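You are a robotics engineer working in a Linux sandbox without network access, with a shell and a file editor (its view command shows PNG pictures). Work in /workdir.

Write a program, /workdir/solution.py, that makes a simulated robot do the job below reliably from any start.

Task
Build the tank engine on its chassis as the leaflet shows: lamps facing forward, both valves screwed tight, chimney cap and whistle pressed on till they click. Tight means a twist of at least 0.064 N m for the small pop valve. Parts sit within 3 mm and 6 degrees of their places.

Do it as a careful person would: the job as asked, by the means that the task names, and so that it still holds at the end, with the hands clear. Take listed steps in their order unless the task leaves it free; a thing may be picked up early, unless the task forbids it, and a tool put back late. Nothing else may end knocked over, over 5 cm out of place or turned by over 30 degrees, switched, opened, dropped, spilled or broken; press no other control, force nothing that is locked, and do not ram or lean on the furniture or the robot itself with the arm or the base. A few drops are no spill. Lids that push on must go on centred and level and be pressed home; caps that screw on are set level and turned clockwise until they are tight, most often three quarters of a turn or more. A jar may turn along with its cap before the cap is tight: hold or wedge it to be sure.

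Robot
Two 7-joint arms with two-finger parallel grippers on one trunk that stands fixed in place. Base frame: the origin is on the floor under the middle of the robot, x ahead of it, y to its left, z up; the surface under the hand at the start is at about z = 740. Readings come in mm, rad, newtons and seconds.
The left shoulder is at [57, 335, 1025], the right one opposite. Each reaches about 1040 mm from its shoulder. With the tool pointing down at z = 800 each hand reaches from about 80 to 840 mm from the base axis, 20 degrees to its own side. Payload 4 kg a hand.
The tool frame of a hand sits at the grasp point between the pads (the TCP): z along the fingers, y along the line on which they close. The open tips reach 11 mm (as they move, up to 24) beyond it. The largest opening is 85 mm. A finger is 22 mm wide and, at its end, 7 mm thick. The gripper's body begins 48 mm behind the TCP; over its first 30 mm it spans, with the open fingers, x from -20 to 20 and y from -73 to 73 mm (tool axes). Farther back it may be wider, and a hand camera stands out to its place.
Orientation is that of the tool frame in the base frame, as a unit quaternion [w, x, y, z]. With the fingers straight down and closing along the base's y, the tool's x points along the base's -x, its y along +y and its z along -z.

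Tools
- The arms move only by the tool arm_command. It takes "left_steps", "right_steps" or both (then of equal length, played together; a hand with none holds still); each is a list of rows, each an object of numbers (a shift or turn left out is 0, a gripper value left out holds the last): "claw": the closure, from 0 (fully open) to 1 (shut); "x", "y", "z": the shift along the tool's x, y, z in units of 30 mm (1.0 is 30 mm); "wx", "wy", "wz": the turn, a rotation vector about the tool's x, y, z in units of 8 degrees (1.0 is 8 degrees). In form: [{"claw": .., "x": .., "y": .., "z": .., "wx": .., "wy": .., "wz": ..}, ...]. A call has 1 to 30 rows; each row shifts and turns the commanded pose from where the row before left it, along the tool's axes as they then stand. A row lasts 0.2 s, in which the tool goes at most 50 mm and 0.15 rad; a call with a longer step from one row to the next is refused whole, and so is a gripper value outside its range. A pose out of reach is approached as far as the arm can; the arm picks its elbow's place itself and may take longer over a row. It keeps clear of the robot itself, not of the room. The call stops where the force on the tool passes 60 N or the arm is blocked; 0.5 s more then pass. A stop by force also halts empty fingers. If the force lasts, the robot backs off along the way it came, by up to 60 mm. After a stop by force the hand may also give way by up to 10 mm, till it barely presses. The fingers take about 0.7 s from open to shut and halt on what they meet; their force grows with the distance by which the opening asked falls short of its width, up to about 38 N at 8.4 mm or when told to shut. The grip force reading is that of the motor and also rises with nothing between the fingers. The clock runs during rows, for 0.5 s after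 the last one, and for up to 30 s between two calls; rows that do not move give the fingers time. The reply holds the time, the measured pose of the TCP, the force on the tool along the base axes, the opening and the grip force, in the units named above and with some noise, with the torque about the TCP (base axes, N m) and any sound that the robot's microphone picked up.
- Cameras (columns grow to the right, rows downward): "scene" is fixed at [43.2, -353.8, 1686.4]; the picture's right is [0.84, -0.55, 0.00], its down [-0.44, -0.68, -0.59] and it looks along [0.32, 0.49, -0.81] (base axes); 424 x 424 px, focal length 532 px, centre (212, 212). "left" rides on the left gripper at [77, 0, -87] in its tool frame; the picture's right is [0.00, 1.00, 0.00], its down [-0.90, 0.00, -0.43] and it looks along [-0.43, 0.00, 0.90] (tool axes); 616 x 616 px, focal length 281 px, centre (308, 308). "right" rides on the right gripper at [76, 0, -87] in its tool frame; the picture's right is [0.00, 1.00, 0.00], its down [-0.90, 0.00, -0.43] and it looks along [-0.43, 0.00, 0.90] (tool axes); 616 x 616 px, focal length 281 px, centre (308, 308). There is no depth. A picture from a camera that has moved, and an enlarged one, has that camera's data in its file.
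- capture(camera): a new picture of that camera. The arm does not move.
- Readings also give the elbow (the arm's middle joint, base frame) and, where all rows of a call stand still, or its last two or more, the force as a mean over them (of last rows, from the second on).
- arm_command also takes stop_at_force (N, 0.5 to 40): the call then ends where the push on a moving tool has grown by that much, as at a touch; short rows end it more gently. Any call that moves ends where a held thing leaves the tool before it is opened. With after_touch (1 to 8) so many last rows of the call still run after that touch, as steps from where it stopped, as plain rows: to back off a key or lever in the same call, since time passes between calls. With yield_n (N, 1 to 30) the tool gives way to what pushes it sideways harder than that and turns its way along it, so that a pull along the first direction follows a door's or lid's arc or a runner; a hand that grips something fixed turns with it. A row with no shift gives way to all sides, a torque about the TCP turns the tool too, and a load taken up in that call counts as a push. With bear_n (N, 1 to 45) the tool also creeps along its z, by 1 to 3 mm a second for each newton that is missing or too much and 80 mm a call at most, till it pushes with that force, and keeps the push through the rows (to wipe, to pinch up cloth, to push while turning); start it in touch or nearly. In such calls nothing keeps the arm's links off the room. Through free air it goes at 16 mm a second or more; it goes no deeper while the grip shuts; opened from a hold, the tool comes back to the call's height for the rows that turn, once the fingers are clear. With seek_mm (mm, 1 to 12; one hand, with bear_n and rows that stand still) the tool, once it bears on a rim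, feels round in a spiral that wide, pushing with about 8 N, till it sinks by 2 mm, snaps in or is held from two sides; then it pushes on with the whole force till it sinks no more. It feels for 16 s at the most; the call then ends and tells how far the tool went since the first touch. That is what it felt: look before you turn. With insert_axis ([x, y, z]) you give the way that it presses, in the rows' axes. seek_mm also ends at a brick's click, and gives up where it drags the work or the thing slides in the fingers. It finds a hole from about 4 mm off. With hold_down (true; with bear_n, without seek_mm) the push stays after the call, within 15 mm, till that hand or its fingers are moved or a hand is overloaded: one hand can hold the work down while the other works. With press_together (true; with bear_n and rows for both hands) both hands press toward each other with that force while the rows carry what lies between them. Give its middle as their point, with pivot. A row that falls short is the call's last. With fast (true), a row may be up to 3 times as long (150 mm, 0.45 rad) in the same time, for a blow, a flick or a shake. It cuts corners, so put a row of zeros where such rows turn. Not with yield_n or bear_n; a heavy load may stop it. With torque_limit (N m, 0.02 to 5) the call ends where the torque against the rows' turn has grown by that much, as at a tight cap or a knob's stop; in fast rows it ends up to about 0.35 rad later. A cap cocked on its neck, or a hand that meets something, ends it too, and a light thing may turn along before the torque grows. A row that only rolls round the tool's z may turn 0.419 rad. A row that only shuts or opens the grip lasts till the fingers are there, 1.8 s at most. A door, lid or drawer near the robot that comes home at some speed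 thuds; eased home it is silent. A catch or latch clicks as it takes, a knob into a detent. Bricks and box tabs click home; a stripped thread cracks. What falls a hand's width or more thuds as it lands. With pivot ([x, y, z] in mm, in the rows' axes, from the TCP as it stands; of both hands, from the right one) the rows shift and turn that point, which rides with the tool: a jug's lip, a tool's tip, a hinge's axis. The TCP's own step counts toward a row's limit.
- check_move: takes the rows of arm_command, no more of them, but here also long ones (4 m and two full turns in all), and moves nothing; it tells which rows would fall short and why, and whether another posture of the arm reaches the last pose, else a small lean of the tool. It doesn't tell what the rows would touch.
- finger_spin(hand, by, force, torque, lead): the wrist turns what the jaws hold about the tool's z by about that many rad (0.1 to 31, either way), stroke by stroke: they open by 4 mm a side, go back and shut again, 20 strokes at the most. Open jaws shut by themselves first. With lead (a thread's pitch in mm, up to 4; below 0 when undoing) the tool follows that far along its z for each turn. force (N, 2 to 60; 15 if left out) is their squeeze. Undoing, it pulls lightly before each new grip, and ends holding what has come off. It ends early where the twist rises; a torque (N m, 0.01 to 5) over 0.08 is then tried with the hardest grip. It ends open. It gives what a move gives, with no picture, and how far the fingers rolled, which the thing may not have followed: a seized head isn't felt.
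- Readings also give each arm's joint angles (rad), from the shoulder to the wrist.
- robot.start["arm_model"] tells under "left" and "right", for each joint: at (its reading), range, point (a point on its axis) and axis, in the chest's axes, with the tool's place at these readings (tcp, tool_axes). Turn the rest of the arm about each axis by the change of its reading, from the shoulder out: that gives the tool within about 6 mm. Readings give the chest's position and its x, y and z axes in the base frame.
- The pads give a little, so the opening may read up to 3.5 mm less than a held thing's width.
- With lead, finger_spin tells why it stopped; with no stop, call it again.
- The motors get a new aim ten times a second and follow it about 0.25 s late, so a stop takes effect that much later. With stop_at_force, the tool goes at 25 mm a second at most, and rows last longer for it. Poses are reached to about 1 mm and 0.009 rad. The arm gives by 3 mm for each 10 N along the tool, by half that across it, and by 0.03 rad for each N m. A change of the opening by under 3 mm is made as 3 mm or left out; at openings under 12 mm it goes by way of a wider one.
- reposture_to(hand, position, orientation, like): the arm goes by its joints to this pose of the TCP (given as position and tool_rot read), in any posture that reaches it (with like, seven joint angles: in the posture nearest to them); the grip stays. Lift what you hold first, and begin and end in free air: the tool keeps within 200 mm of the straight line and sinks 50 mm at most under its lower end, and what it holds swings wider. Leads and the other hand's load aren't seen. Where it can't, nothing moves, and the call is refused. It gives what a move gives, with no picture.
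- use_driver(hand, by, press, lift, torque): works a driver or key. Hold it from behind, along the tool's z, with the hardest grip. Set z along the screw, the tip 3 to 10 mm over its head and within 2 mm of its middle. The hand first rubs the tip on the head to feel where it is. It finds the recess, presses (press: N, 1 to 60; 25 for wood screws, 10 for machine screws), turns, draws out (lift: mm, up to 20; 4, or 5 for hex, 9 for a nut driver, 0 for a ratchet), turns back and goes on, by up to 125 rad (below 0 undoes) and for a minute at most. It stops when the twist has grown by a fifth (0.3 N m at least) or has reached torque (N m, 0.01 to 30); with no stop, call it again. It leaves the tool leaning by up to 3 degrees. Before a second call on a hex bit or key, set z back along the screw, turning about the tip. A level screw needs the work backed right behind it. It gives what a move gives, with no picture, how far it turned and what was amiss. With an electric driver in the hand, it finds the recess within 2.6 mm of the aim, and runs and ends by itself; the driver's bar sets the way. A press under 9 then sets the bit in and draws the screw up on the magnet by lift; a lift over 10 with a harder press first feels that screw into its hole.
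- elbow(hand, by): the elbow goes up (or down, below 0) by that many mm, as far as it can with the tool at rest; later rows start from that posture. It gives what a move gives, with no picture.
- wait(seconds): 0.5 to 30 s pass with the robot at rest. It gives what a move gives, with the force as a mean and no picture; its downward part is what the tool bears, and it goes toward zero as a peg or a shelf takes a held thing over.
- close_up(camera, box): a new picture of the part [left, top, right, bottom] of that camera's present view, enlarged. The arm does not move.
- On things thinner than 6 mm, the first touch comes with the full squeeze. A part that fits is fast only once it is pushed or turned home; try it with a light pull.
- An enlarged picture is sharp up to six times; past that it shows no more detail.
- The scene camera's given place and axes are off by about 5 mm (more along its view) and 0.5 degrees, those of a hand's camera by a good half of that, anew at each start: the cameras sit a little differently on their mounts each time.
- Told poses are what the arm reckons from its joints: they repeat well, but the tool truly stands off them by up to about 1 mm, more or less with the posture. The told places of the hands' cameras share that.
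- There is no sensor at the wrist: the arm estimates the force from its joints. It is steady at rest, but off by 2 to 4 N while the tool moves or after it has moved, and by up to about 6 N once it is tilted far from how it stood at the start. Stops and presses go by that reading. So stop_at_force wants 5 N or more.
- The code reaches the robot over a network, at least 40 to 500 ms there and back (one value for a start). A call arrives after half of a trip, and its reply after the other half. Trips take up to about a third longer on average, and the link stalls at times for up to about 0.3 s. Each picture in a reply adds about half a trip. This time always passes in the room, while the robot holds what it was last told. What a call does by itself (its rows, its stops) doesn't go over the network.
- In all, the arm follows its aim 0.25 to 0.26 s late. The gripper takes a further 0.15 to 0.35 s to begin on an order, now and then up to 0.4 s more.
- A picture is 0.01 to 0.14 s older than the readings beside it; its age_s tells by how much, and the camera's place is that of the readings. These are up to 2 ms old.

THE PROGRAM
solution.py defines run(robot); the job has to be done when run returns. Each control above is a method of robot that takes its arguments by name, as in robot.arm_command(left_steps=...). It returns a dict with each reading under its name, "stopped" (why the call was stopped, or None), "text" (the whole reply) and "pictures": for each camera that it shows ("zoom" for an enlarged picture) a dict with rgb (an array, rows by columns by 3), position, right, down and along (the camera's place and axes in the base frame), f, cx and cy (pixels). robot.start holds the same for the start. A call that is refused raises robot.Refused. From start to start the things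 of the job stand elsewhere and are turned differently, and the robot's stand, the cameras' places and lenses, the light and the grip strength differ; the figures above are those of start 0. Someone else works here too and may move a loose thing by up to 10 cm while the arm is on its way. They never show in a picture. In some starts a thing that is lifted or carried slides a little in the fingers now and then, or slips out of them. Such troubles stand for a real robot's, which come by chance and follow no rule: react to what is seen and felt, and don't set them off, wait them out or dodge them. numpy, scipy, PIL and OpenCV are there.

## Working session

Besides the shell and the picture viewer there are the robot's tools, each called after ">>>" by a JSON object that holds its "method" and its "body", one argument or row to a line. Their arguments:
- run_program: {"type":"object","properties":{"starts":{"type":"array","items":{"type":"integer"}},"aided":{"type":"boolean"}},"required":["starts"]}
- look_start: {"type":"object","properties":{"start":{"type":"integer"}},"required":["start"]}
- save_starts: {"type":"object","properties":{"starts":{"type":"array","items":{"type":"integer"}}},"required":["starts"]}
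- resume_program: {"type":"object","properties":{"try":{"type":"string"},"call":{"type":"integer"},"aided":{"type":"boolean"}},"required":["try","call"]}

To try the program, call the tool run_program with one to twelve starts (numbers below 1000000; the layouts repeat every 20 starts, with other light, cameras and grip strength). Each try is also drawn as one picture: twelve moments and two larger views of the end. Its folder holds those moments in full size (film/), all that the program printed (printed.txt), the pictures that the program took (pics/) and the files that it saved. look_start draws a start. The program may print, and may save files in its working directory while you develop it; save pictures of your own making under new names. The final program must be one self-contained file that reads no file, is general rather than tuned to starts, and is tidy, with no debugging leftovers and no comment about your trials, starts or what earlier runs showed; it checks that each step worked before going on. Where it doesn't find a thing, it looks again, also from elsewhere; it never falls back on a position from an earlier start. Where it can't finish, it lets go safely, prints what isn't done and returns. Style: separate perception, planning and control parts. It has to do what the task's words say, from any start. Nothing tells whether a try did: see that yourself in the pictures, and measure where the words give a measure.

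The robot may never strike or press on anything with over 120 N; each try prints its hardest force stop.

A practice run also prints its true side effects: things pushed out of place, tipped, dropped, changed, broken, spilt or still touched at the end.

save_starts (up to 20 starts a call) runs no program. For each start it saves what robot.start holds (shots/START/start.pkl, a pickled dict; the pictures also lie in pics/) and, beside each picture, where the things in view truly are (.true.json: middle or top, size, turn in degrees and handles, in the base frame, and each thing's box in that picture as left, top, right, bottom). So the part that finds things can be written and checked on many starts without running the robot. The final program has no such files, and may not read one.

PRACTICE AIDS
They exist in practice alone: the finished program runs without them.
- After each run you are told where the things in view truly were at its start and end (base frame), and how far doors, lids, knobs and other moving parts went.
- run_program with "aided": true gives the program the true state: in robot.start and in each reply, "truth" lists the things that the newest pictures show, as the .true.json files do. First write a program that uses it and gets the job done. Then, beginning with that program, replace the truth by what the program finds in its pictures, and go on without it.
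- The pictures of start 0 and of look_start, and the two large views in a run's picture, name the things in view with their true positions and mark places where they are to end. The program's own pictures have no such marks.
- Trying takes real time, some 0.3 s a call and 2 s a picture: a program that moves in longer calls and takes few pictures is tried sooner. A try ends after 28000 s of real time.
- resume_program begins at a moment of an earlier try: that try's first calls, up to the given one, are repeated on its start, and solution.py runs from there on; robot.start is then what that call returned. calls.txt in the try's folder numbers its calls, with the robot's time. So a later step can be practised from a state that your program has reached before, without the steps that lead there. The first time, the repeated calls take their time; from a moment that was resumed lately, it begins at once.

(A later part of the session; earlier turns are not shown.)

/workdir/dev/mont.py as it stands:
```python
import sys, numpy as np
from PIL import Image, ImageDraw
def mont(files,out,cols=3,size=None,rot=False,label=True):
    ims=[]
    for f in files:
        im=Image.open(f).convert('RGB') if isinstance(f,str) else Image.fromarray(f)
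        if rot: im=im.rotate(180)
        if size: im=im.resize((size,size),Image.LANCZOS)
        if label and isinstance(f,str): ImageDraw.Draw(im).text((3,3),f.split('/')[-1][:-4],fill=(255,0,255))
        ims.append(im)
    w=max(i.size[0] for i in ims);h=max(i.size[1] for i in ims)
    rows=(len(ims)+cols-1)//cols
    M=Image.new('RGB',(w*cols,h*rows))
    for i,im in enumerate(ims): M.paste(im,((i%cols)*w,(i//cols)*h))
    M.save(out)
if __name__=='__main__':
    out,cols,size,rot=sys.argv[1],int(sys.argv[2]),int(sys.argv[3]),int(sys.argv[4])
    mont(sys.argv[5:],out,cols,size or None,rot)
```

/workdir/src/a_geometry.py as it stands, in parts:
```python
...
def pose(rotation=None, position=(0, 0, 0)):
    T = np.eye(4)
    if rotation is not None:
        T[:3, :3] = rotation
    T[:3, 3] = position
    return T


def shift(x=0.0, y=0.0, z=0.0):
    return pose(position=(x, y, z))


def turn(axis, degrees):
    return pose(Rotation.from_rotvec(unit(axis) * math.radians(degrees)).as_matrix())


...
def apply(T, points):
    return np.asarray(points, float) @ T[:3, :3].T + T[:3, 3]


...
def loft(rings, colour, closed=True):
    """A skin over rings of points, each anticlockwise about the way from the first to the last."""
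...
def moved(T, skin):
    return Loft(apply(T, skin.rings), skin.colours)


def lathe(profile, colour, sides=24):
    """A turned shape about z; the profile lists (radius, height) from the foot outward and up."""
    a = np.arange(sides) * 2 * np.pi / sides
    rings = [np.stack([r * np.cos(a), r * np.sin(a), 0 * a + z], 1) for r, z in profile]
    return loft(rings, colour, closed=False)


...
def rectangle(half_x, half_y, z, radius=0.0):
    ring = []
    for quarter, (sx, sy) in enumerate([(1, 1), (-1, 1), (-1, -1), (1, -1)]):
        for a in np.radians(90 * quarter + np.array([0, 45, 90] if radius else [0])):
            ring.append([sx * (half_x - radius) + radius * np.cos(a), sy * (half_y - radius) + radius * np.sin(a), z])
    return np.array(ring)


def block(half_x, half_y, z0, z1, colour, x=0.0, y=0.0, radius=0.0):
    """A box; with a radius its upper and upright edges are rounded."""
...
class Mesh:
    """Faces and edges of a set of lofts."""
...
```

>>> {"method": "run_program", "body": {
  "starts": [0]
}}

```text
start 0: the program ran to its end; ended at 87 s after 62 calls; force stops 0; side effects: none; picture: runs/008_start0/film.png
truly, at the start (base frame, mm): engine chassis middle [382.0, 237.0, 789.0], turned -92.0 degrees; side tank middle [318.0, 500.0, 772.0], turned -90.0 degrees; filler lid middle [281.0, 507.0, 755.0], turned 27.0 degrees; small sandbox middle [451.0, -75.0, 759.0], turned -178.0 degrees; engine headlamp middle [283.0, -10.0, 758.0], turned -73.0 degrees; side tank middle [378.0, 500.0, 772.0], turned -90.0 degrees; filler lid middle [261.0, 438.0, 755.0], turned -39.0 degrees; small sandbox middle [427.0, -2.0, 759.0], turned 169.0 degrees; engine headlamp middle [277.0, 148.0, 758.0], turned -118.0 degrees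; smokebox middle [269.0, 65.0, 792.0], turned 84.0 degrees; engine boiler middle [505.0, 206.0, 795.0], turned -90.0 degrees; chimney middle [320.0, -12.0, 767.0], turned -54.0 degrees; brass dome cover middle [540.0, -31.0, 763.0], turned 34.0 degrees; coal bunker middle [520.0, 525.0, 774.0], turned 0.0 degrees; coal load middle [442.0, 512.0, 758.0], turned 0.0 degrees; engine cab middle [521.0, 378.0, 793.0], turned 0.0 degrees
truly, at the end (base frame, mm): engine chassis middle [382.0, 237.0, 789.0], turned -92.0 degrees; side tank middle [318.0, 500.0, 772.0], turned -90.0 degrees; filler lid middle [281.0, 507.0, 755.0], turned 27.0 degrees; small sandbox middle [451.0, -75.0, 759.0], turned -178.0 degrees; engine headlamp middle [283.0, -10.0, 758.0], turned -73.0 degrees; side tank middle [378.0, 500.0, 772.0], turned -90.0 degrees; filler lid middle [261.0, 438.0, 755.0], turned -39.0 degrees; small sandbox middle [427.0, -2.0, 759.0], turned 169.0 degrees; engine headlamp middle [277.0, 148.0, 758.0], turned -118.0 degrees; smokebox middle [269.0, 65.0, 792.0], turned 84.0 degrees; engine boiler middle [505.0, 206.0, 795.0], turned -90.0 degrees; chimney middle [320.0, -12.0, 767.0], turned -54.0 degrees; brass dome cover middle [540.0, -31.0, 763.0], turned 34.0 degrees; coal bunker middle [520.0, 525.0, 774.0], turned 0.0 degrees; coal load middle [442.0, 512.0, 758.0], turned 0.0 degrees; engine cab middle [521.0, 378.0, 793.0], turned 0.0 degrees
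rist_force: [0.8, -1.6, -0.4]
right_moment: [0.21, -0.06, -0.04]
right_finger_gap: 85.1
right_grasp_force: 0.1
right_joint angles: [0.094, 0.607, -0.641, 1.215, 0.353, 1.429, 2.449]
right_elbow: [296.0, -314.9, 1372.9]
left joints allow a turn about the tool's z of: [1.745, -5.934]
chest position: [0.1, 0.1, 1024.9]
chest axes: [[1.0, 0.0, 0.0], [0.0, 1.0, 0.0], [0.0, 0.0, 1.0]]
stopped in row 1 (left hand): the force on the tool changed by as much as was asked; the commanded pose now lies on the row's line, as far along as the tool got
wait t 74.2 [350.1 -99.1 773.6]  [ 0.49  1.03 -0.9   1.57  0.91  1.01  1.48] [1.2, -0.4, 0.0] 0.0 None
zero t 75.3 [350.1 -99.1 773.6]  [ 0.49  1.03 -0.9   1.57  0.91  1.01  1.48] [1.3, -0.4, 0.0] 0.0 None
up 9 t 76.4 [349.8 -98.4 782.5]  [ 0.48  1.02 -0.91  1.56  0.9   1.02  1.49] [1.1, -1.4, 1.1] 0.0 None
touch slow t 78.3 [349.9 -99.  773.6]  [ 0.49  1.03 -0.9   1.56  0.91  1.01  1.48] [-0.2, 0.0, 2.2] 0.0 stopped in row 6 (left hand): the force on the tool changed by as much as was asked; the commanded pose now lies on the row's line, as far along as the tool got
up 6 t 79.4 [350.1 -98.8 779.2]  [ 0.49  1.02 -0.9   1.56  0.9   1.02  1.48] [0.5, -0.9, 1.0] 0.0 None
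bear t 81.9 [350.2 -99.2 773.5]  [ 0.49  1.03 -0.89  1.56  0.91  1.01  1.48] [-0.5, 2.2, 7.8] 0.0 None
time_s: 81.9
left_position: [350.2, -99.2, 773.5]
left_tool_rot: [0.0, -0.001, 1.0, -0.001]
left_wrist_force: [-0.5, 2.2, 7.8]
left_mean force: [-0.27, 1.43, 6.01]
left_moment: [0.23, 0.29, 0.16]
left_finger_gap: 0.0
left_grasp_force: 27.7
left_joint angles: [0.492, 1.028, -0.892, 1.564, 0.908, 1.007, 1.48]
left_elbow: [379.0, 168.0, 1247.0]
right_position: [531.5, -110.6, 1021.0]
right_tool_rot: [0.0, -0.001, 1.0, -0.001]
right_wrist_force: [0.5, -1.9, 0.0]
right_mean force: [0.34, -1.74, 0.04]
right_moment: [0.24, -0.1, -0.09]
right_finger_gap: 85.1
right_grasp_force: 0.1
right_joint angles: [0.094, 0.607, -0.641, 1.215, 0.353, 1.429, 2.449]
right_elbow: [296.0, -314.9, 1372.9]
left joints allow a turn about the tool's z of: [1.745, -5.934]
chest position: [-0.0, 0.2, 1024.9]
chest axes: [[1.0, 0.0, 0.0001], [0.0, 1.0, -0.0001], [-0.0001, 0.0001, 1.0]]
bear20 t 84.4 [350.2 -99.3 773.4]  [ 0.49  1.03 -0.89  1.56  0.91  1.    1.48] [-2.4, 6.2, 21.2] 0.0 None
zero t 85.5 [350.2 -99.3 773.4]  [ 0.49  1.03 -0.89  1.56  0.91  1.    1.48] [-2.4, 6.2, 21.2] 0.0 None
up t 86.7 [350.1 -98.9 854.2]  [ 0.46  0.91 -0.97  1.51  0.79  1.15  1.56] [1.0, 0.3, 1.2] 0.0 None
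```

```bash
cd /workdir && head -62 runs/008_start0/printed.txt | cut -c1-900
```

```text
go t 2.3 [ 0.2 -0.  -1.1] [0.11 0.   0.23] [ 0.33  0.53 -0.79  1.66  0.41  1.13  1.91] [1.6, 0.0, 1.2] 85.1 None
 wait t 3.7 [-0.3 -0.3 -0.3] [-0.11  0.    0.11] [ 0.33  0.52 -0.79  1.66  0.41  1.13  1.92] [0.5, -1.2, -0.3] 85.1 None
 again t 4.8 [ 0.4  0.5 -0.4] [-0.11  0.    0.11] [ 0.32  0.52 -0.79  1.66  0.4   1.13  1.92] [2.5, -1.3, -0.4] 85.1 None
 again t 5.9 [-0.2 -0.2  0.9] [ 0.34 -0.34 -0.34] [ 0.33  0.52 -0.79  1.66  0.41  1.14  1.92] [1.0, -1.6, 0.8] 85.1 None
 zero t 7.0 [-0.3 -0.3  0.7] [ 0.34 -0.34 -0.34] [ 0.33  0.52 -0.79  1.66  0.41  1.14  1.92] [0.9, -1.6, 0.7] 85.1 None
go t 10.2 [-0.8  0.2 -1.8] [-0.32  0.32  0.32] [-0.19  0.44 -0.36  1.66  0.16  1.08  1.35] [0.7, -1.2, 1.8] 85.1 None
 wait t 11.6 [-0.7  0.3 -1.5] [-0.08  0.24  0.16] [-0.18  0.44 -0.36  1.66  0.16  1.07  1.35] [0.6, -0.5, 1.3] 85.1 None
 again t 12.7 [ 0.  -0.3 -0.4] [-0.08  0.24  0.16] [-0.18  0.44 -0.36  1.66  0.16  1.08  1.35] [0.8, -0.1, 0.4] 85.1 None
 again t 13.8 [0.7 0.8 0.5] [ 0.32 -0.16 -0.4 ] [-0.18  0.43 -0.36  1.66  0.17  1.08  1.35] [0.5, -0.2, 1.5] 85.1 None
 zero t 14.8 [0.6 0.6 0.5] [ 0.32 -0.16 -0.4 ] [-0.18  0.43 -0.36  1.66  0.17  1.08  1.35] [0.5, -0.2, 1.6] 85.1 None
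go t 17.9 [-0.5 -1.4 -0.9] [-0.24 -0.09  0.48] [-0.47  0.04  0.    2.17 -0.01  0.94  0.64] [-0.1, -1.7, 1.3] 85.1 None
 wait t 19.3 [-0.2 -1.6 -1.1] [-0.1   0.12  0.24] [-0.46  0.04  0.    2.17  0.    0.94  0.63] [-0.3, -1.6, 0.8] 85.1 None
 again t 20.4 [-0.3  0.6  0.1] [-0.1   0.12  0.24] [-0.47  0.04  0.    2.17 -0.    0.94  0.64] [0.4, -1.2, 0.4] 85.1 None
 again t 21.4 [-0.2  0.5  0. ] [-0.1   0.12 -0.21] [-0.47  0.04  0.    2.17  0.    0.94  0.65] [0.3, -2.0, 0.5] 85.1 None
 zero t 22.5 [-0.2  0.5  0. ] [-0.1   0.12 -0.21] [-0.47  0.04  0.    2.17  0.    0.94  0.65] [0.3, -2.0, 0.5] 85.1 None
go t 26.4 [-0.1 -0.8  0.2] [ 0.17 -0.28 -0.1 ] [ 0.67  0.72 -0.52  1.56  0.93  1.59  0.62] [2.5, -2.2, 0.0] 85.1 None
 wait t 27.8 [-0.2 -0.7  0.1] [ 0.05 -0.29 -0.19] [ 0.67  0.72 -0.52  1.56  0.93  1.59  0.62] [0.7, -1.9, 1.8] 85.1 None
 again t 28.8 [0.6 0.2 0.5] [-0.02 -0.31  0.34] [ 0.67  0.72 -0.52  1.55  0.93  1.59  0.62] [1.3, -3.0, 1.2] 85.1 None
 again t 29.9 [-0.6  0.   0.2] [-0.09  0.46 -0.18] [ 0.67  0.72 -0.52  1.56  0.93  1.59  0.63] [1.0, -1.8, 0.6] 85.1 None
 zero t 31.0 [-0.5 -0.1  0. ] [-0.09  0.46 -0.18] [ 0.67  0.72 -0.52  1.56  0.93  1.59  0.63] [1.0, -1.8, 0.5] 85.1 None
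go t 33.9 [ 0.1 -0.2 -0.8] [ 0.23 -0.34  0.  ] [ 0.41  0.84 -1.03  1.51  0.75  1.23  1.59] [0.7, 0.3, 1.3] 85.1 None
 wait t 35.2 [ 0.3  0.2 -0.6] [ 0.23 -0.46  0.11] [ 0.4   0.84 -1.03  1.51  0.75  1.23  1.59] [0.3, 0.1, 1.2] 85.1 None
 again t 36.3 [ 0.   0.1 -0.7] [0.   0.34 0.11] [ 0.4   0.84 -1.04  1.5   0.74  1.23  1.6 ] [0.9, -0.4, 0.4] 85.1 None
 again t 37.4 [0.  0.2 0.7] [-0.34 -0.11  0.11] [ 0.4   0.83 -1.04  1.51  0.74  1.22  1.59] [0.9, -0.1, 1.0] 85.1 None
 zero t 38.5 [-0.2  0.3  0.4] [-0.34 -0.11  0.11] [ 0.4   0.83 -1.04  1.51  0.74  1.22  1.59] [1.0, -0.2, 1.0] 85.1 None
small 0.1 t 39.5 [0.  0.  0.1]  [ 0.4   0.83 -1.04  1.51  0.74  1.22  1.59] [1.0, -0.2, 1.0] 85.1 None
small 0.1 t 40.6 [0. 0. 0.]  [ 0.4   0.83 -1.04  1.51  0.74  1.22  1.59] [0.9, -0.2, 1.0] 85.1 None
small 0.2 t 41.7 [0. 0. 0.]  [ 0.4   0.83 -1.04  1.51  0.74  1.22  1.59] [1.0, -0.2, 1.1] 85.1 None
small 0.3 t 42.8 [0. 0. 0.]  [ 0.4   0.83 -1.04  1.51  0.74  1.22  1.59] [1.0, -0.3, 1.0] 85.1 None
small 0.5 t 43.9 [0.7 0.8 0. ]  [ 0.39  0.83 -1.04  1.51  0.74  1.22  1.59] [0.3, -0.4, 0.0] 85.1 None
small 1 t 44.9 [-0.4  1.3  0.1]  [ 0.39  0.83 -1.04  1.52  0.74  1.22  1.59] [0.4, -1.0, 0.1] 85.1 None
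small -0.2 t 46.0 [ 0.1 -0.1  0. ]  [ 0.39  0.83 -1.04  1.52  0.74  1.22  1.59] [0.5, -1.0, 0.2] 85.1 None
small -0.2 t 47.1 [-0.4 -1.   0.1]  [ 0.39  0.83 -1.04  1.52  0.74  1.22  1.59] [-0.8, -1.1, 1.5] 85.1 None
small -0.5 t 48.1 [-0.1  0.1 -0.1]  [ 0.39  0.83 -1.04  1.52  0.74  1.22  1.59] [-0.8, -1.0, 1.5] 85.1 None
small -1 t 49.2 [ 0.4 -1.5 -0.2]  [ 0.4   0.83 -1.04  1.51  0.74  1.22  1.59] [-0.7, -0.8, 1.4] 85.1 None
0.2 50.7 68.3 0.1
0.5 52.2 42.3 0.0
0.7 53.8 25.3 0.2
0.72 54.9 25.3 0.1
0.8 56.4 17.2 0.0
0.85 57.7 12.4 0.1
0.9 59.2 8.7 0.2
1 60.9 0.0 30.6
0.9 62.7 8.1 0.1
0.8 64.0 16.8 0.1
0 65.8 85.1 0.0
{'stopped': None, 'text': 'every row is in reach', 'every row is in reach': '', 'pictures': {}}
{'stopped': None, 'text': 'every row is in reach', 'every row is in reach': '', 'pictures': {}}
{'stopped': None, 'text': 'left hand would fall short: row 1 (row 1: the arm would meet the other arm; short by 548.0 mm and 0.0 rad; no clear posture reaches the last pose from here)', 'left hand would fall short': 'row 1 (row 1: the arm would meet the other arm; short by 548.0 mm and 0.0 rad; no clear posture reaches the last pose from here)', 'pictures': {}}
{'stopped': None, 'text': 'left hand would fall short: row 2, 3 (row 2: the arm would meet the other arm; short by 0.0 mm and 1.187 rad; no clear posture reaches the last pose from here; it does with the tool turned by [-0.087, 0.035, 0.524] rad about the base axes)', 'left hand would fall short': 'row 2, 3 (row 2: the arm would meet the other arm; short by 0.0 mm and 1.187 rad; no clear posture reaches the last pose from here; it does with the tool turned by [-0.087, 0.035, 0.524] rad about the base axes)', 'pictures': {}}
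above t 70.8 [349.1 -99.1 789.5]  [ 0.48  1.01 -0.92  1.56  0.89  1.04  1.49] [0.0, 0.6, 0.5] 0.0 None
touch t 72.8 [349.7 -99.  773.6]  [ 0.49  1.03 -0.9   1.57  0.91  1.01  1.48] [0.8, 0.2, 1.0] 0.0 stopped in row 1 (left hand): the force on the tool changed by as much as was asked; the commanded pose now lies on the row's line, as far along as the tool got
time_s: 72.8
left_position: [349.7, -99.0, 773.6]
left_tool_rot: [-0.001, -0.001, 1.0, 0.0]
left_wrist_force: [0.8, 0.2, 1.0]
left_moment: [0.09, 0.39, 0.2]
left_finger_gap: 0.0
left_grasp_force: 27.6
left_joint angles: [0.489, 1.03, -0.897, 1.566, 0.911, 1.011, 1.477]
left_elbow: [380.0, 169.1, 1246.0]
right_position: [531.6, -110.6, 1020.9]
```

```bash
cd /workdir
python3 dev/mont.py view/b.png 4 460 0 $(ls runs/007_start0/pics/*.png | tail -14); tail -25 runs/007_start0/solution.py
```

```text
        p=view('right',[290,0,755],yaw,tilt,170)
        for X,r in small: zz('right',p,X,r)
    for yaw in [0,90,-90]:
        p=view('right',[382,120,825],yaw,0,130)
        for X,r in [([380,110,825],70),([382,220,825],80)]: zz('right',p,X,r)
    b.go('right',[450,-300,1020],DOWN)
    for yaw in [0,-90,-180,90]:
        if yaw==90: b.go('left',b.pose('left')[0],Rz(-90)@DOWN);b.go('left',b.pose('left')[0],DOWN)
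        p=view('left',[382,250,825],yaw,0,150)
        for X,r in [([380,120,825],70),([382,240,825],80),([386,360,825],80),([505,206,800],100)]: zz('left',p,X,r)
    for yaw,tilt in [(90,0),(0,0),(-90,0),(-90,-25),(0,20)]:
        p=view('left',[430,480,780],yaw,tilt,200)
        for X,r in [([281,507,755],20),([348,500,772],80),([442,512,758],60),([520,525,774],70),([521,378,793],80)]: zz('left',p,X,r)
    for t in seen.values(): print(t)
    # gripper seen from the other hand
    b.go('left',[500,120,1000],DOWN)
    R=Rz(90)@Ry(-64.5)@DOWN
    b.go('right',[500,-200,1100],Rz(90)@DOWN)
    b.go('right',[500,-130,1130],R); p=cap(robot,'right'); print(b.last['text'])
    zz('right',p,[500,120,1080],150); zz('right',p,[500,120,1000],40)
    b.go('left',[500,120,1000],Rz(90)@DOWN);p=cap(robot,'right'); print(b.last['text'])
    zz('right',p,[500,120,1080],150); zz('right',p,[500,120,1020],80)
    for c in [0.25,0.5,0.75,1.0]:
        r=robot.arm_command(left_steps=[dict(claw=c)]); print(c,r['left_finger_gap'],r['left_grasp_force'],r['time_s'])
        zz('right',p,[500,120,1020],80); cap(robot,'left')
```

View /workdir/view/b.png

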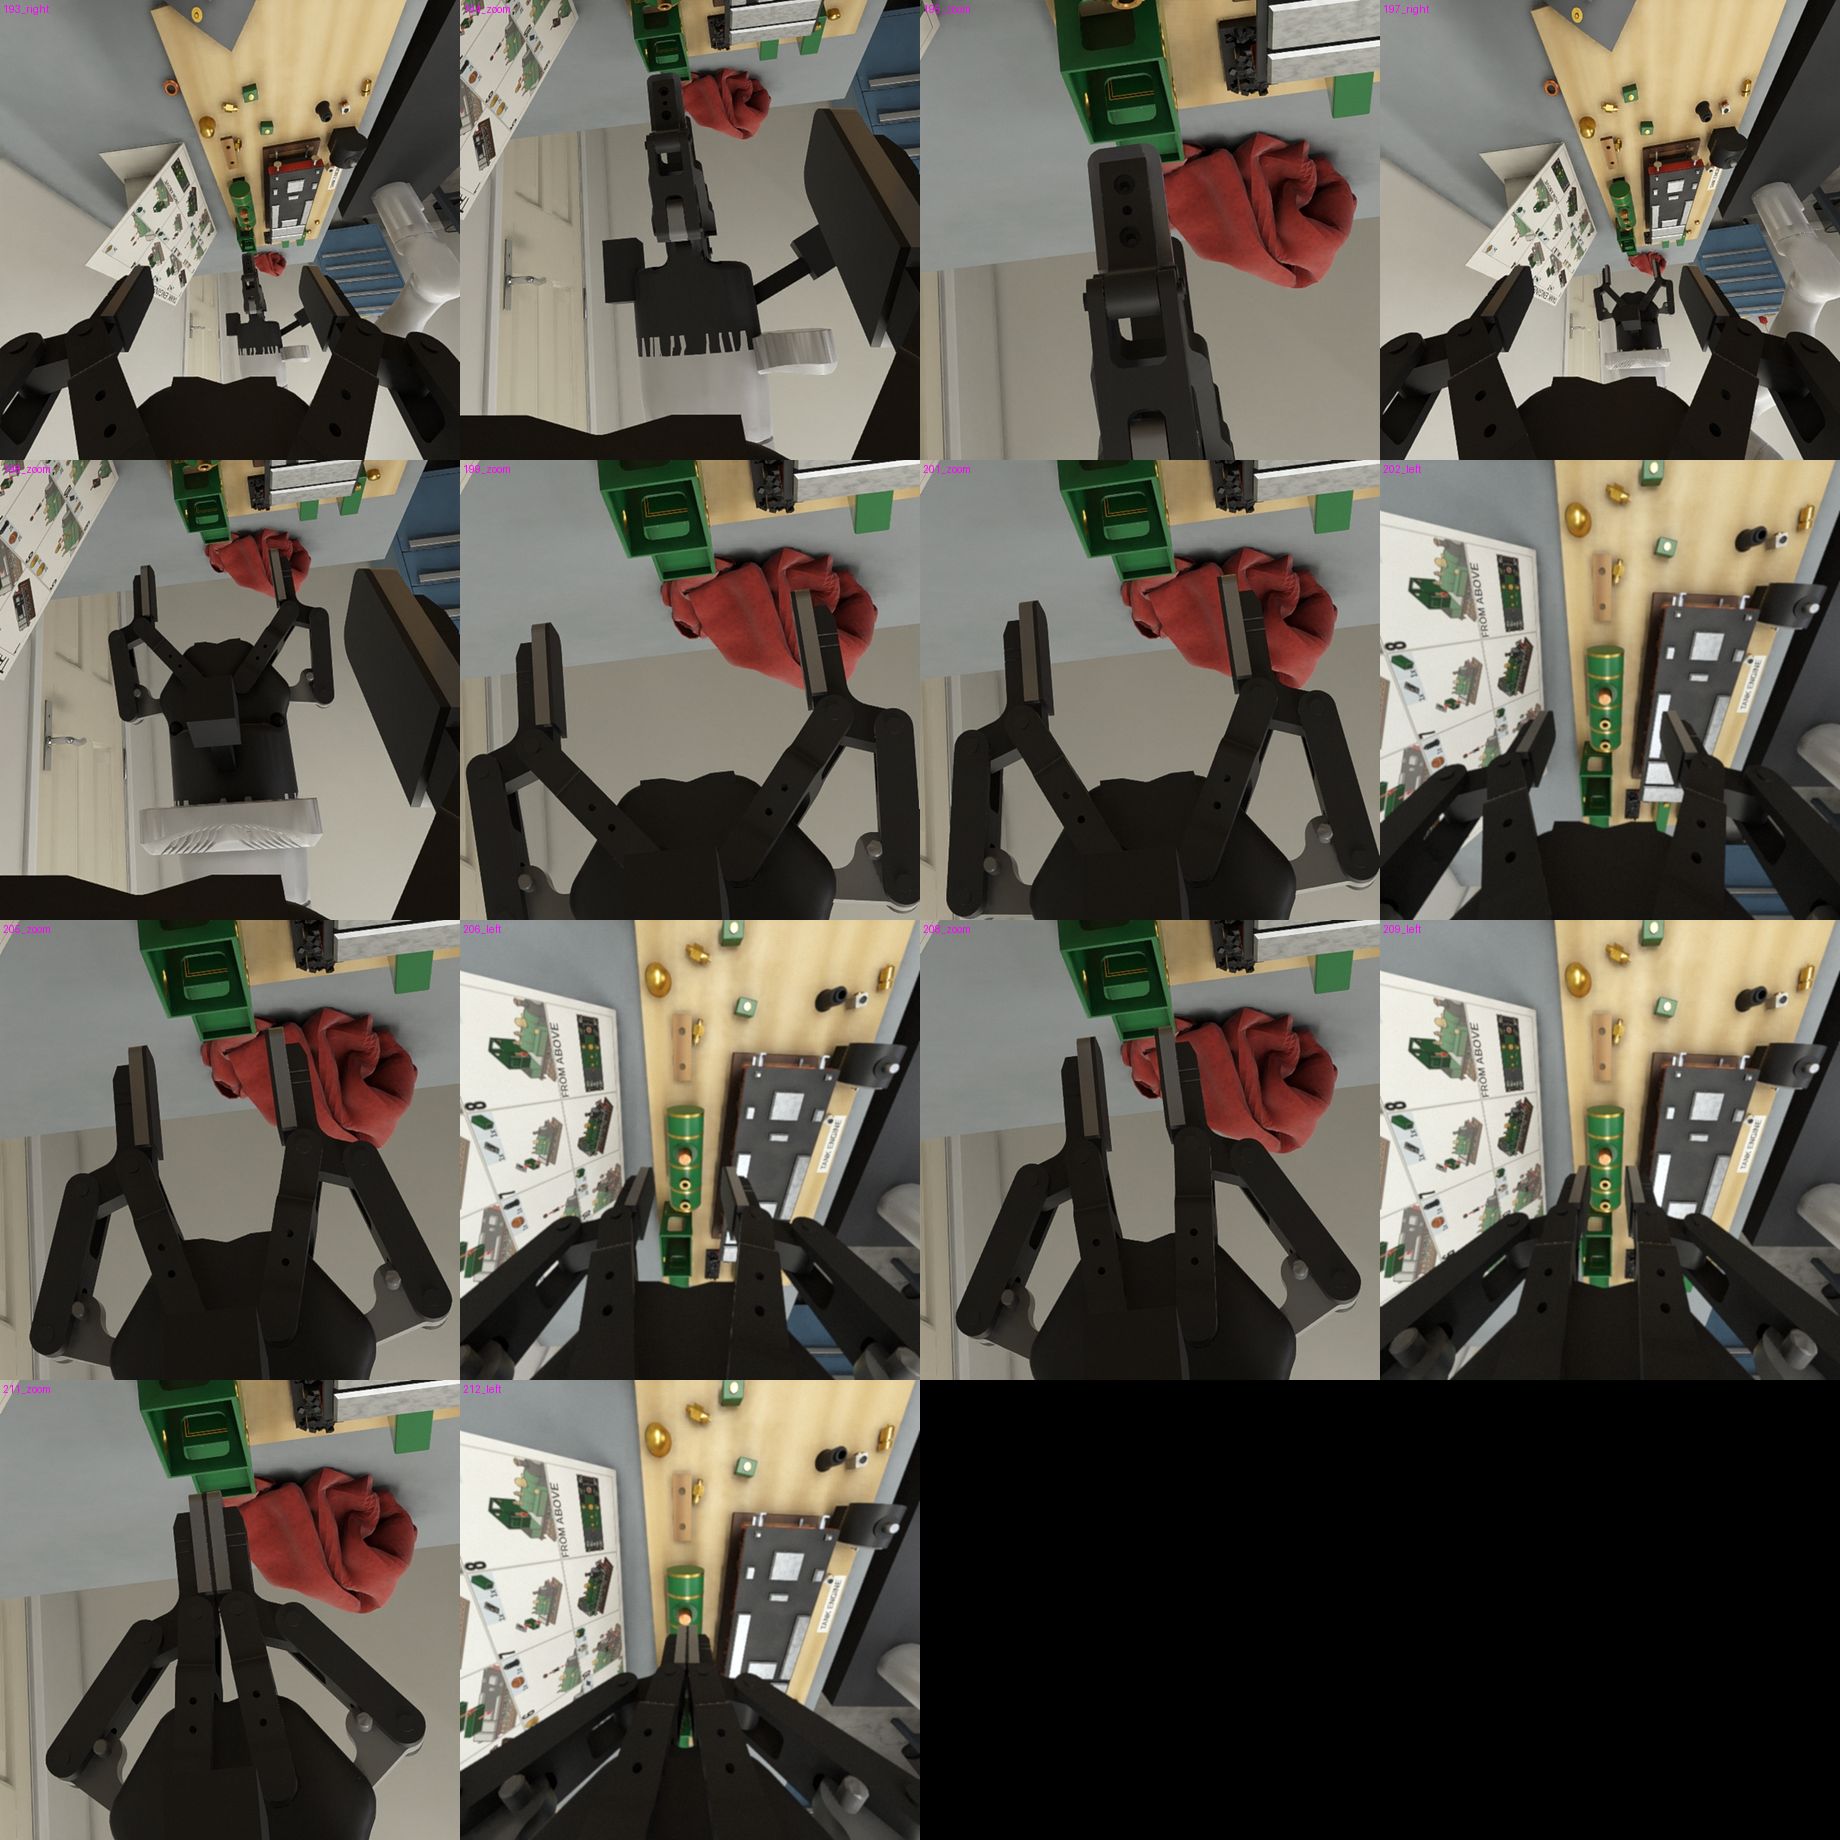

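```bash
cd /workdir && cat > src/b_kit.py <<'E'


# ======================================================================================
# The kit and the hand
# ======================================================================================

WOOD, TABLE, GREEN, BLACK, BRASS, COPPER, WHITE, RED, GREY, BEECH, BROWN, ROUGH = range(12)  # ROUGH: dark, no clean edges
ALONG_X = turn(Y, 90)
BOARD_TOP, TABLE_TOP, FOOTPLATE = 749.0, 739.0, 73.0

# Two opposite faces that the fingers can hold: the axis between them, their distance, and the
# middle and half size of the patch that the pads may touch. The penalty ranks the choices.
Pinch = namedtuple('Pinch', 'axis width middle half penalty', defaults=[0.0])


@dataclass(frozen=True, eq=False)
class Kind:
    """A sort of part. Its frame has the origin in the middle of its foot and x toward the engine's front."""
    name: str
    mesh: Mesh
    pinches: tuple = ()
    folds: int = 1          # how often it repeats in a turn about z; 0 for a round part
    count: int = 1
    standing: bool = True   # whether it can stand upright on a flat surface


def chassis_mesh():
    def pad(x, y, half_x, half_y):
        rings = [rectangle(half_x - inset, half_y - inset, z) for inset, z in [(3.5, FOOTPLATE), (3.5, 76), (5.3, 80)]]
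        return moved(shift(x, y), loft(rings, [GREY, GREY, GREY, WHITE][1:3], closed=(GREY, WHITE)))

    pads = [pad(-145, 0, 22, 54), pad(-93, 0, 28, 54), pad(-42, 0, 20, 26), pad(84, 0, 9, 16), pad(126, 0, 22, 22)]
    for side in (-1, 1):
        pads += [pad(0, 42 * side, 62, 13), pad(116, 44 * side, 12, 9), pad(162, 42 * side, 7, 7)]
    buffers = [block(8, 7, 53, 67, ROUGH, x, y) for x in (-178, 178) for y in (-34, 34)]
    return Mesh(block(170.7, 55.9, 70, FOOTPLATE, BLACK), block(170, 53, 9, 70, ROUGH), block(186.5, 62, 0, 9, BROWN),
                *buffers, *pads)


def boiler_mesh():
    profile, colours = [(0, -81.5)], []
    for band in (-80, -43, 1.4, 46.2, 80):
        profile += [(27.1, band - 1.6), (27.1, band + 1.6)]
        colours += [GREEN, BRASS]
    barrel = moved(shift(z=46) @ ALONG_X, lathe(profile + [(0, 81.5)], colours + [GREEN], 32))
    bush = lathe([(7.8, 70), (7.8, 82), (4.6, 82), (4.0, 81), (4.0, 74), (0, 74)], [COPPER] * 3 + [ROUGH] * 2)
    core = lathe([(17, 66), (17, 74), (9.9, 74), (9.9, 88), (7.8, 92), (0, 92)], [GREEN] * 2 + [COPPER] * 3)
    return Mesh(barrel, block(20, 26, 0, 42, GREEN, x=-61.5), block(9, 16, 0, 26, BLACK, x=64.5),
                moved(shift(-62.5), bush), moved(shift(-22.5), bush), moved(shift(26), core))


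def smokebox_mesh():
    drum = lathe([(0, -24), (29, -24), (29, 22.6), (26.5, 24.5), (24, 24.5), (15, 28.3), (0, 30)],
                 [BLACK] * 4 + [GREY] * 2, 32)
    peg = lathe([(13, 70), (13, 76), (6, 76), (6, 83.6), (4.6, 86), (0, 86)], [BLACK] * 2 + [WHITE] * 3)
    return Mesh(block(22, 22, 0, 30, BLACK), moved(shift(z=46) @ ALONG_X, drum), peg)


def open_box(half_x, half_y, height, floor):
    return loft([rectangle(half_x - inset, half_y - inset, z) for inset, z in [(0, 0), (0, height), (3, height), (3, floor)]],
                GREEN)


def cab_mesh():
    ring = lathe([(11, 28), (11, 28.6), (8.5, 28.6), (8.5, 28)], BRASS)
    return Mesh(open_box(28, 54, 88, 1), *[moved(turn(Z, a) @ shift(0, y, 70) @ ALONG_X, ring) for a in (0, 180) for y in (-36, 36)])


def roof_mesh():
    arc = [(y, 18.9 - 9.2 * (y / 57) ** 2) for y in np.linspace(-57, 57, 9)]
    shell = loft([[(30, y, 8), (-30, y, 8), (-30, y, z), (30, y, z)] for y, z in arc], GREY)
    spigot = lathe([(6.6, 18), (6.6, 19.9), (2.45, 19.9), (2.45, 26.9), (1.85, 27.7), (0, 27.7)], BRASS)
    return Mesh(shell, block(24.5, 50.5, 0, 8, ROUGH), block(12, 11, 17, 29, GREY, x=-10), moved(shift(20), spigot))


def lamp_mesh():
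    knob = lathe([(2.7, 18.7), (2.7, 21), (4.5, 21.5), (2.5, 22.7), (0, 23.1)], BLACK, 12)
    lens = lathe([(5.5, 7), (5.5, 9), (4.3, 9), (2.6, 9.9), (0, 10.3)], [BRASS] * 2 + [RED] * 2)
    return Mesh(block(7.1, 7.1, 0.8, 18.7, WHITE, radius=1), knob, moved(shift(z=11.2) @ ALONG_X, lens))


def turned_pinch(radius, z0, z1, penalty=0.0):
    return Pinch(1, 2 * radius, (0, 0, (z0 + z1) / 2), (0, 0, (z1 - z0) / 2), penalty)


def box_pinches(half_x, half_y, z0, z1, x=0.0, penalties=(0, 0, 12)):
    half = np.array([half_x, half_y, (z1 - z0) / 2])
    return tuple(Pinch(axis, 2 * half[axis], (x, 0, (z0 + z1) / 2), tuple(half), penalties[axis])
                 for axis in range(3) if half[axis] < 38 and penalties[axis] is not None)


def end_pinch(length, radius):
    return Pinch(2, length, (0, 0, length / 2), (radius, radius, 0), 14)


CHASSIS = Kind('chassis', chassis_mesh())
RACK = Kind('rack', Mesh(block(42.6, 13.1, 0, 10, BEECH), *[moved(shift(x), lathe([(4.7, 10.02), (0, 10.02)], BROWN))
                                                           for x in (-22.5, 22.5)]), folds=2)
TANK = Kind('side tank', Mesh(block(62, 12.8, 0, 40, GREEN, radius=1.2),
                              moved(shift(44), lathe([(6, 40), (6, 44.5), (4.8, 47), (0, 47)], BRASS))),
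            box_pinches(62, 13, 0, 40, penalties=(None, 0, 12)), count=2)
BOILER = Kind('boiler', boiler_mesh(), (Pinch(1, 54, (-5, 0, 46), (70, 0, 0)), Pinch(0, 20, (26, 0, 82), (0, 0, 6), 25)))
SMOKEBOX = Kind('smokebox', smokebox_mesh(), (Pinch(1, 58, (0, 0, 46), (22, 0, 0)), Pinch(0, 50, (1, 0, 46), (0, 15, 15), 12)))
VALVE = Kind('valve', Mesh(lathe([(0, 0), (3, 0), (3.7, 0.7), (3.7, 8)], BRASS), rod(8.15, 8, 20.05, BRASS, 6),
                           lathe([(5.45, 20.05), (4.45, 23.15), (5.45, 29.05), (1.1, 29.05), (1.1, 33.05), (0, 33.05)], BRASS)),
             (turned_pinch(8.1, 8, 20), end_pinch(33, 1)), folds=0, count=2, standing=False)
LID = Kind('filler lid', Mesh(lathe([(0, 0), (8.95, 0), (8.95, 10), (7, 11.2), (3.5, 11.8), (0, 12)], BRASS)),
           (turned_pinch(9, 0, 10), end_pinch(12, 6)), folds=0, count=2)
DOME = Kind('dome cover', Mesh(lathe([(0, 0), (17.05, 0), (17.05, 0.8), (14.45, 5.5), (14.45, 19.8), (13.7, 23.6), (11.7, 27),
                                      (8.5, 29.8), (4.5, 31.5), (0, 32.1)], BRASS)),
            (turned_pinch(14.5, 5, 20),), folds=0)
CHIMNEY = Kind('chimney', Mesh(lathe([(0, 0), (13.05, 0), (13.05, 0.4), (10.05, 5.3), (10.05, 29.9), (7, 29.9), (7, 34.8), (6, 36),
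                                      (4.95, 36), (4.95, 24), (0, 24)], [BLACK] * 8 + [ROUGH] * 2)),
               (turned_pinch(10, 5, 30), end_pinch(36, 5)), folds=0)
CAP = Kind('chimney cap', Mesh(lathe([(7.2, 0), (10.15, 0), (10.15, 5.8), (12.55, 8.5), (10.05, 10.45), (10.05, 12.25), (7.2, 12.25),
                                      (7.2, 0)], COPPER)),
           (turned_pinch(12.5, 5, 11), end_pinch(12, 9)), folds=0)
BUNKER = Kind('bunker', Mesh(open_box(22, 54, 50, 43)), box_pinches(22, 54, 0, 50), folds=2)
COAL = Kind('coal', Mesh(block(18.4, 50.4, 0, 6, BLACK), block(10, 35, 6, 19, ROUGH)),
            box_pinches(10, 35, 6, 19, penalties=(0, 10, None)) + box_pinches(18.4, 50.4, 0, 6, penalties=(10, None, None)), folds=2)
CAB = Kind('cab', cab_mesh(), box_pinches(28, 54, 0, 88), folds=2)
ROOF = Kind('roof', roof_mesh(), box_pinches(12, 11, 19, 29, -10, (4, 0, None)) + box_pinches(30, 40, 8, 15, 0, (6, None, None)))
WHISTLE = Kind('whistle', Mesh(lathe([(0, 7), (2.75, 7), (2.75, 0), (6.45, 0), (6.45, 7.05), (3.5, 7.05), (3.5, 10), (6.1, 10),
                                      (6.1, 21.05), (3.55, 23.65), (1.5, 23.65), (1.5, 26.05), (0, 26.05)], [ROUGH] * 2 + [BRASS] * 10)),
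               (turned_pinch(6.3, 1, 21), end_pinch(26, 1.5)), folds=0)
LAMP = Kind('lamp', lamp_mesh(), box_pinches(7, 7, 0, 19, penalties=(None, 0, None)) + (Pinch(0, 16, (1, 0, 11), (0, 5, 5), 8),), count=2)
SANDBOX = Kind('sandbox', Mesh(block(12.1, 9.1, 0.6, 18.7, GREEN, radius=1.2),
                               lathe([(5, 18.7), (5, 21.5), (4.5, 22), (0, 22)], BRASS)),
               box_pinches(12, 9, 0, 19, penalties=(0, 0, None)), folds=2, count=2)
LOOSE_KINDS = (BOILER, CAB, BUNKER, TANK, SMOKEBOX, ROOF, COAL, RACK, CHIMNEY, DOME, SANDBOX, CAP, LAMP, VALVE, WHISTLE, LID)

# A place on the engine: what goes there, on which earlier place, where on it, over what depth
# the two engage, and how the part is made fast.
Seat = namedtuple('Seat', 'name kind on at depth joint', defaults=['loose'])
LEAFLET = (
    Seat('left side tank', TANK, 'chassis', (0, 42, FOOTPLATE), 7),
    Seat('right side tank', TANK, 'chassis', (0, -42, FOOTPLATE), 7),
    Seat('boiler', BOILER, 'chassis', (19.5, 0, FOOTPLATE), 7),
    Seat('smokebox', SMOKEBOX, 'chassis', (126, 0, FOOTPLATE), 7),
    Seat('rear valve', VALVE, 'boiler', (-62.5, 0, 74), 8, 'screw'),
    Seat('front valve', VALVE, 'boiler', (-22.5, 0, 74), 8, 'screw'),
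    Seat('left filler lid', LID, 'left side tank', (44, 0, 40), 7),
    Seat('right filler lid', LID, 'right side tank', (44, 0, 40), 7),
    Seat('dome cover', DOME, 'boiler', (26, 0, 74), 18),
    Seat('chimney', CHIMNEY, 'smokebox', (0, 0, 76), 10),
    Seat('chimney cap', CAP, 'chimney', (0, 0, 30), 6, 'click'),
    Seat('bunker', BUNKER, 'chassis', (-145, 0, FOOTPLATE), 7),
    Seat('coal', COAL, 'bunker', (0, 0, 43), 7),
    Seat('cab', CAB, 'chassis', (-93, 0, FOOTPLATE), 7),
    Seat('roof', ROOF, 'cab', (0, 0, 80), 8),
    Seat('whistle', WHISTLE, 'roof', (20, 0, 19.9), 8, 'click'),
    Seat('left lamp', LAMP, 'chassis', (162, 42, FOOTPLATE), 7),
    Seat('right lamp', LAMP, 'chassis', (162, -42, FOOTPLATE), 7),
    Seat('left sandbox', SANDBOX, 'chassis', (116, 44, FOOTPLATE), 7),
    Seat('right sandbox', SANDBOX, 'chassis', (116, -44, FOOTPLATE), 7),
)

FULL_GAP = 85.0
DOWN = pose(np.diag([-1.0, 1.0, -1.0]))


def finger_tip(gap):
    """How far the fingers reach beyond the TCP at this opening."""
    return math.sqrt(57.5 ** 2 - (gap / 2 - 5.7) ** 2) - 33


@lru_cache(maxsize=None)
def hand_pieces(inner, outer):
    """The hand as six-sided convex pieces in the tool frame, its fingers swept from one opening to the other."""
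    def piece(*sections):
        return loft([[(x1, y1, z), (x0, y1, z), (x0, y0, z), (x1, y0, z)] for z, x0, x1, y0, y1 in sections], BLACK)

    a, b, tip, high = inner / 2, outer / 2, max(finger_tip(inner), finger_tip(outer)), finger_tip(outer)
    finger = [piece((high - 38, -11, 11, a, b + 7.5), (tip, -11, 11, a, b + 7.5)),
              piece((high - 45, -13.5, 13.5, a + 1, b + 31), (high - 3, -7.5, 7.5, a + 6, b + 13.5)),
              piece((-80, -19.5, 19.5, 6, 72), (tip - 39, -19.5, 19.5, a + 0.5, b + 30))]
    body = [piece((-80, -34, 34, -42, 42), (-61, -20, 20, -20, 20)), piece((-360, -47, 47, -47, 47), (-80, -38, 38, -44, 44)),
            piece((-112, -62, -30, -22, 22), (-68, -62, -30, -22, 22)), piece((-180, 30, 88, -47, 47), (-143, 30, 88, -47, 47))]
    camera = piece((-125, 40, 103, -17, 17), (-78, 60, 96, -17, 17))
    return finger + [moved(turn(Z, 180), skin) for skin in finger] + body + [camera]


@lru_cache(maxsize=None)
def finger_mesh(gap):
    """The part of the hand that its own camera sees."""
    return Mesh(*hand_pieces(gap, gap)[:8])


@dataclass(eq=False)
class Thing:
    kind: Kind
    pose: np.ndarray
    seat: Seat = None       # where on the engine it has been put
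    fast: bool = False      # whether it has been seen or felt to be home there

    @property
    def middle(self):
        return apply(self.pose, self.kind.mesh.middle)

    @property
    def body(self):
        return self.kind.mesh, self.pose
E
python3 - <<'E'
s=open('/workdir/src/b_kit.py').read()
s=s.replace("""        rings = [rectangle(half_x - inset, half_y - inset, z) for inset, z in [(3.5, FOOTPLATE), (3.5, 76), (5.3, 80)]]
        return moved(shift(x, y), loft(rings, [GREY, GREY, GREY, WHITE][1:3], closed=(GREY, WHITE)))
""","""        rings = [rectangle(half_x - inset, half_y - inset, z) for inset, z in [(3.5, FOOTPLATE), (3.5, 76), (5.3, 80)]]
        return moved(shift(x, y), loft(rings + [rectangle(0, 0, 80)], [BLACK, GREY, WHITE], closed=False))
""")
open('/workdir/src/b_kit.py','w').write(s)
E
grep -o "\[7[0-9.]*, [0-9.]*\] $" view/truth.txt | cut -d, -f1 | sort | uniq -c; cat runs/007_start0/pics/004_zoom.json; grep -c . view/truth.txt; grep "^[0-9]" view/truth.txt | cut -c1-150
```

```text
      1 [738.0
    319 [749.0
{"position": [464.1, -78.8, 1011.7], "right": [-0.0017, 1.0, 0.0001], "down": [0.9028, 0.0015, 0.4301], "along": [0.4301, 0.0008, -0.9028], "f": 1683.2, "cx": -436.6, "cy": 962.9, "age_s": 0.03}340
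0 [457.0, 294.4, 1033.8] [531.6, -110.3, 1020.9] [  43.2 -353.8 1686.4] 532.2 281.4 (616, 616, 3) [0.1, 0.1, 1024.9]
1 [405.3, 216.9, 1113.0] [435.7, -147.4, 1055.0] [ 105.1  680.7 1600.1] 468.4 281.4 (616, 616, 3) [-0.3, 0.1, 1024.8]
2 [476.9, 261.0, 1066.6] [436.2, -144.6, 1097.8] [ 220.4  796.7 1593.8] 419.1 281.4 (616, 616, 3) [0.0, -0.0, 1024.9]
3 [470.9, 271.1, 1070.7] [504.0, -203.0, 1045.8] [  92.7  716.1 1576.6] 463.7 281.4 (616, 616, 3) [0.0, 0.0, 1024.9]
4 [463.9, 283.7, 1042.3] [442.7, -122.2, 1045.6] [  91.1 1008.  1182.4] 496.8 281.4 (616, 616, 3) [-0.1, -0.1, 1024.7]
5 [439.0, 135.9, 1095.8] [493.5, -228.5, 1065.1] [-106.4 -331.8 1522.6] 438.8 281.4 (616, 616, 3) [0.0, -0.2, 1024.8]
6 [523.1, 147.6, 1030.7] [463.3, -284.7, 1075.1] [ 121.   -63.5 1796.7] 414.1 281.4 (616, 616, 3) [-0.1, -0.1, 1024.7]
7 [439.9, 132.8, 1084.5] [429.8, -163.8, 1112.9] [ 313.6 -730.3 1236.7] 424.8 281.4 (616, 616, 3) [0.1, 0.1, 1024.9]
8 [450.5, 95.8, 1096.7] [480.3, -254.4, 1044.2] [   3.2 -329.6 1627.1] 542.2 281.4 (616, 616, 3) [0.0, -0.0, 1024.8]
9 [416.8, 193.9, 1111.7] [513.8, -176.5, 1031.2] [ 377.5  998.9 1402.7] 470.0 281.4 (616, 616, 3) [-0.1, 0.1, 1024.8]
10 [540.6, 57.1, 1062.1] [447.7, -309.4, 1046.4] [  53.1 -369.7 1690. ] 447.8 281.4 (616, 616, 3) [-0.0, -0.0, 1024.8]
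11 [495.1, 225.2, 1031.9] [522.8, -146.1, 1032.0] [ 215.9   64.2 1867.5] 464.4 281.4 (616, 616, 3) [0.2, 0.0, 1025.0]
12 [441.8, 129.2, 1074.5] [473.5, -266.5, 1024.1] [ 143.4  690.3 1575. ] 452.9 281.4 (616, 616, 3) [-0.0, 0.1, 1024.7]
13 [503.9, 204.1, 1035.7] [501.5, -288.5, 1041.7] [ 141.7  824.  1454.1] 459.8 281.4 (616, 616, 3) [0.1, -0.0, 1024.9]
14 [476.4, 262.7, 1093.2] [436.1, -146.1, 1056.3] [ 225.6 1172.7 1748.3] 582.5 281.4 (616, 616, 3) [0.0, 0.1, 1024.6]
15 [422.4, 181.3, 1075.0] [478.0, -257.1, 1040.4] [  82.8 -293.3 1703.1] 451.6 281.4 (616, 616, 3) [-0.1, 0.1, 1024.7]
16 [427.4, 336.2, 1101.6] [450.9, -86.5, 1026.7] [  88.6 -157.3 1671.2] 456.9 281.4 (616, 616, 3) [-0.1, 0.1, 1024.8]
17 [424.5, 176.3, 1108.8] [424.8, -175.9, 1119.3] [ 302.7  819.  1602.1] 423.3 281.4 (616, 616, 3) [0.1, -0.0, 1024.7]
18 [408.3, 213.5, 1112.8] [504.5, -202.5, 1034.2] [ 111.1  776.3 1576.1] 417.5 281.4 (616, 616, 3) [-0.1, 0.1, 1024.9]
19 [464.4, 281.8, 1024.5] [431.0, -159.8, 1124.8] [ 409.3 -883.  1687.3] 582.5 281.4 (616, 616, 3) [-0.0, 0.2, 1024.8]
```

```bash
cd /workdir && ls runs/006_start15/pics | grep png | tr '\n' ' '; tail -22 runs/006_start15/solution.py; python3 dev/mont.py view/b.png 4 470 1 runs/005_start{2,5,7,8}/pics/007_right.png runs/006_start{11,13,15,18}/pics/007_right.png runs/005_start{2,5,7,8}/pics/019_left.png runs/006_start{11,13,15,18}/pics/004_zoom.png
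```

```text
000_left.png 000_right.png 000_scene.png 003_right.png 004_zoom.png 007_right.png 008_zoom.png 009_zoom.png 010_zoom.png 011_zoom.png 012_zoom.png 015_left.png 016_zoom.png 019_left.png 020_zoom.png 022_left.png 023_zoom.png 025_left.png 026_zoom.png         while rows:
            s.last=s.r.arm_command(**{h+'_steps':rows[:30]},**kw); rows=rows[30:]
            if s.last['stopped']: print('stopped',s.last['stopped']); break
        return s.last
def proj(p,X):
    d=np.asarray(X,float)-p['position']; z=d@p['along']
    return p['cx']+p['f']*(d@p['right'])/z, p['cy']+p['f']*(d@p['down'])/z, z
def zoom(robot,cam,p,X,rad):
    u,v,z=proj(p,X); h=max(51.5,rad*p['f']/z); N=p['rgb'].shape[0]
    h=min(h,N/2)
    u=min(max(u,h),N-h); v=min(max(v,h),N-h)
    return robot.close_up(camera=cam,box=[int(u-h),int(v-h),int(u-h)+int(2*h),int(v-h)+int(2*h)])['pictures']['zoom']
def cap(robot,cam): return robot.capture(camera=cam)['pictures'][cam]
def run(robot):
    b=Bot(robot)
    def shot(h,p):
        b.go(h,p,DOWN); cap(robot,h); robot.close_up(camera=h,box=[128,0,488,360])
    b.go('left',[420,470,1020],DOWN)
    shot('right',[400,-50,1000]); shot('right',[520,-50,1000])
    for box in [[150,0,330,180],[300,0,480,180],[150,160,330,340],[300,160,480,340]]: robot.close_up(camera='right',box=box)
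    b.go('right',[450,-300,1020],DOWN)
    shot('left',[420,470,1020]); shot('left',[540,470,1020]); shot('left',[540,200,1020]); shot('left',[420,200,1020])
```

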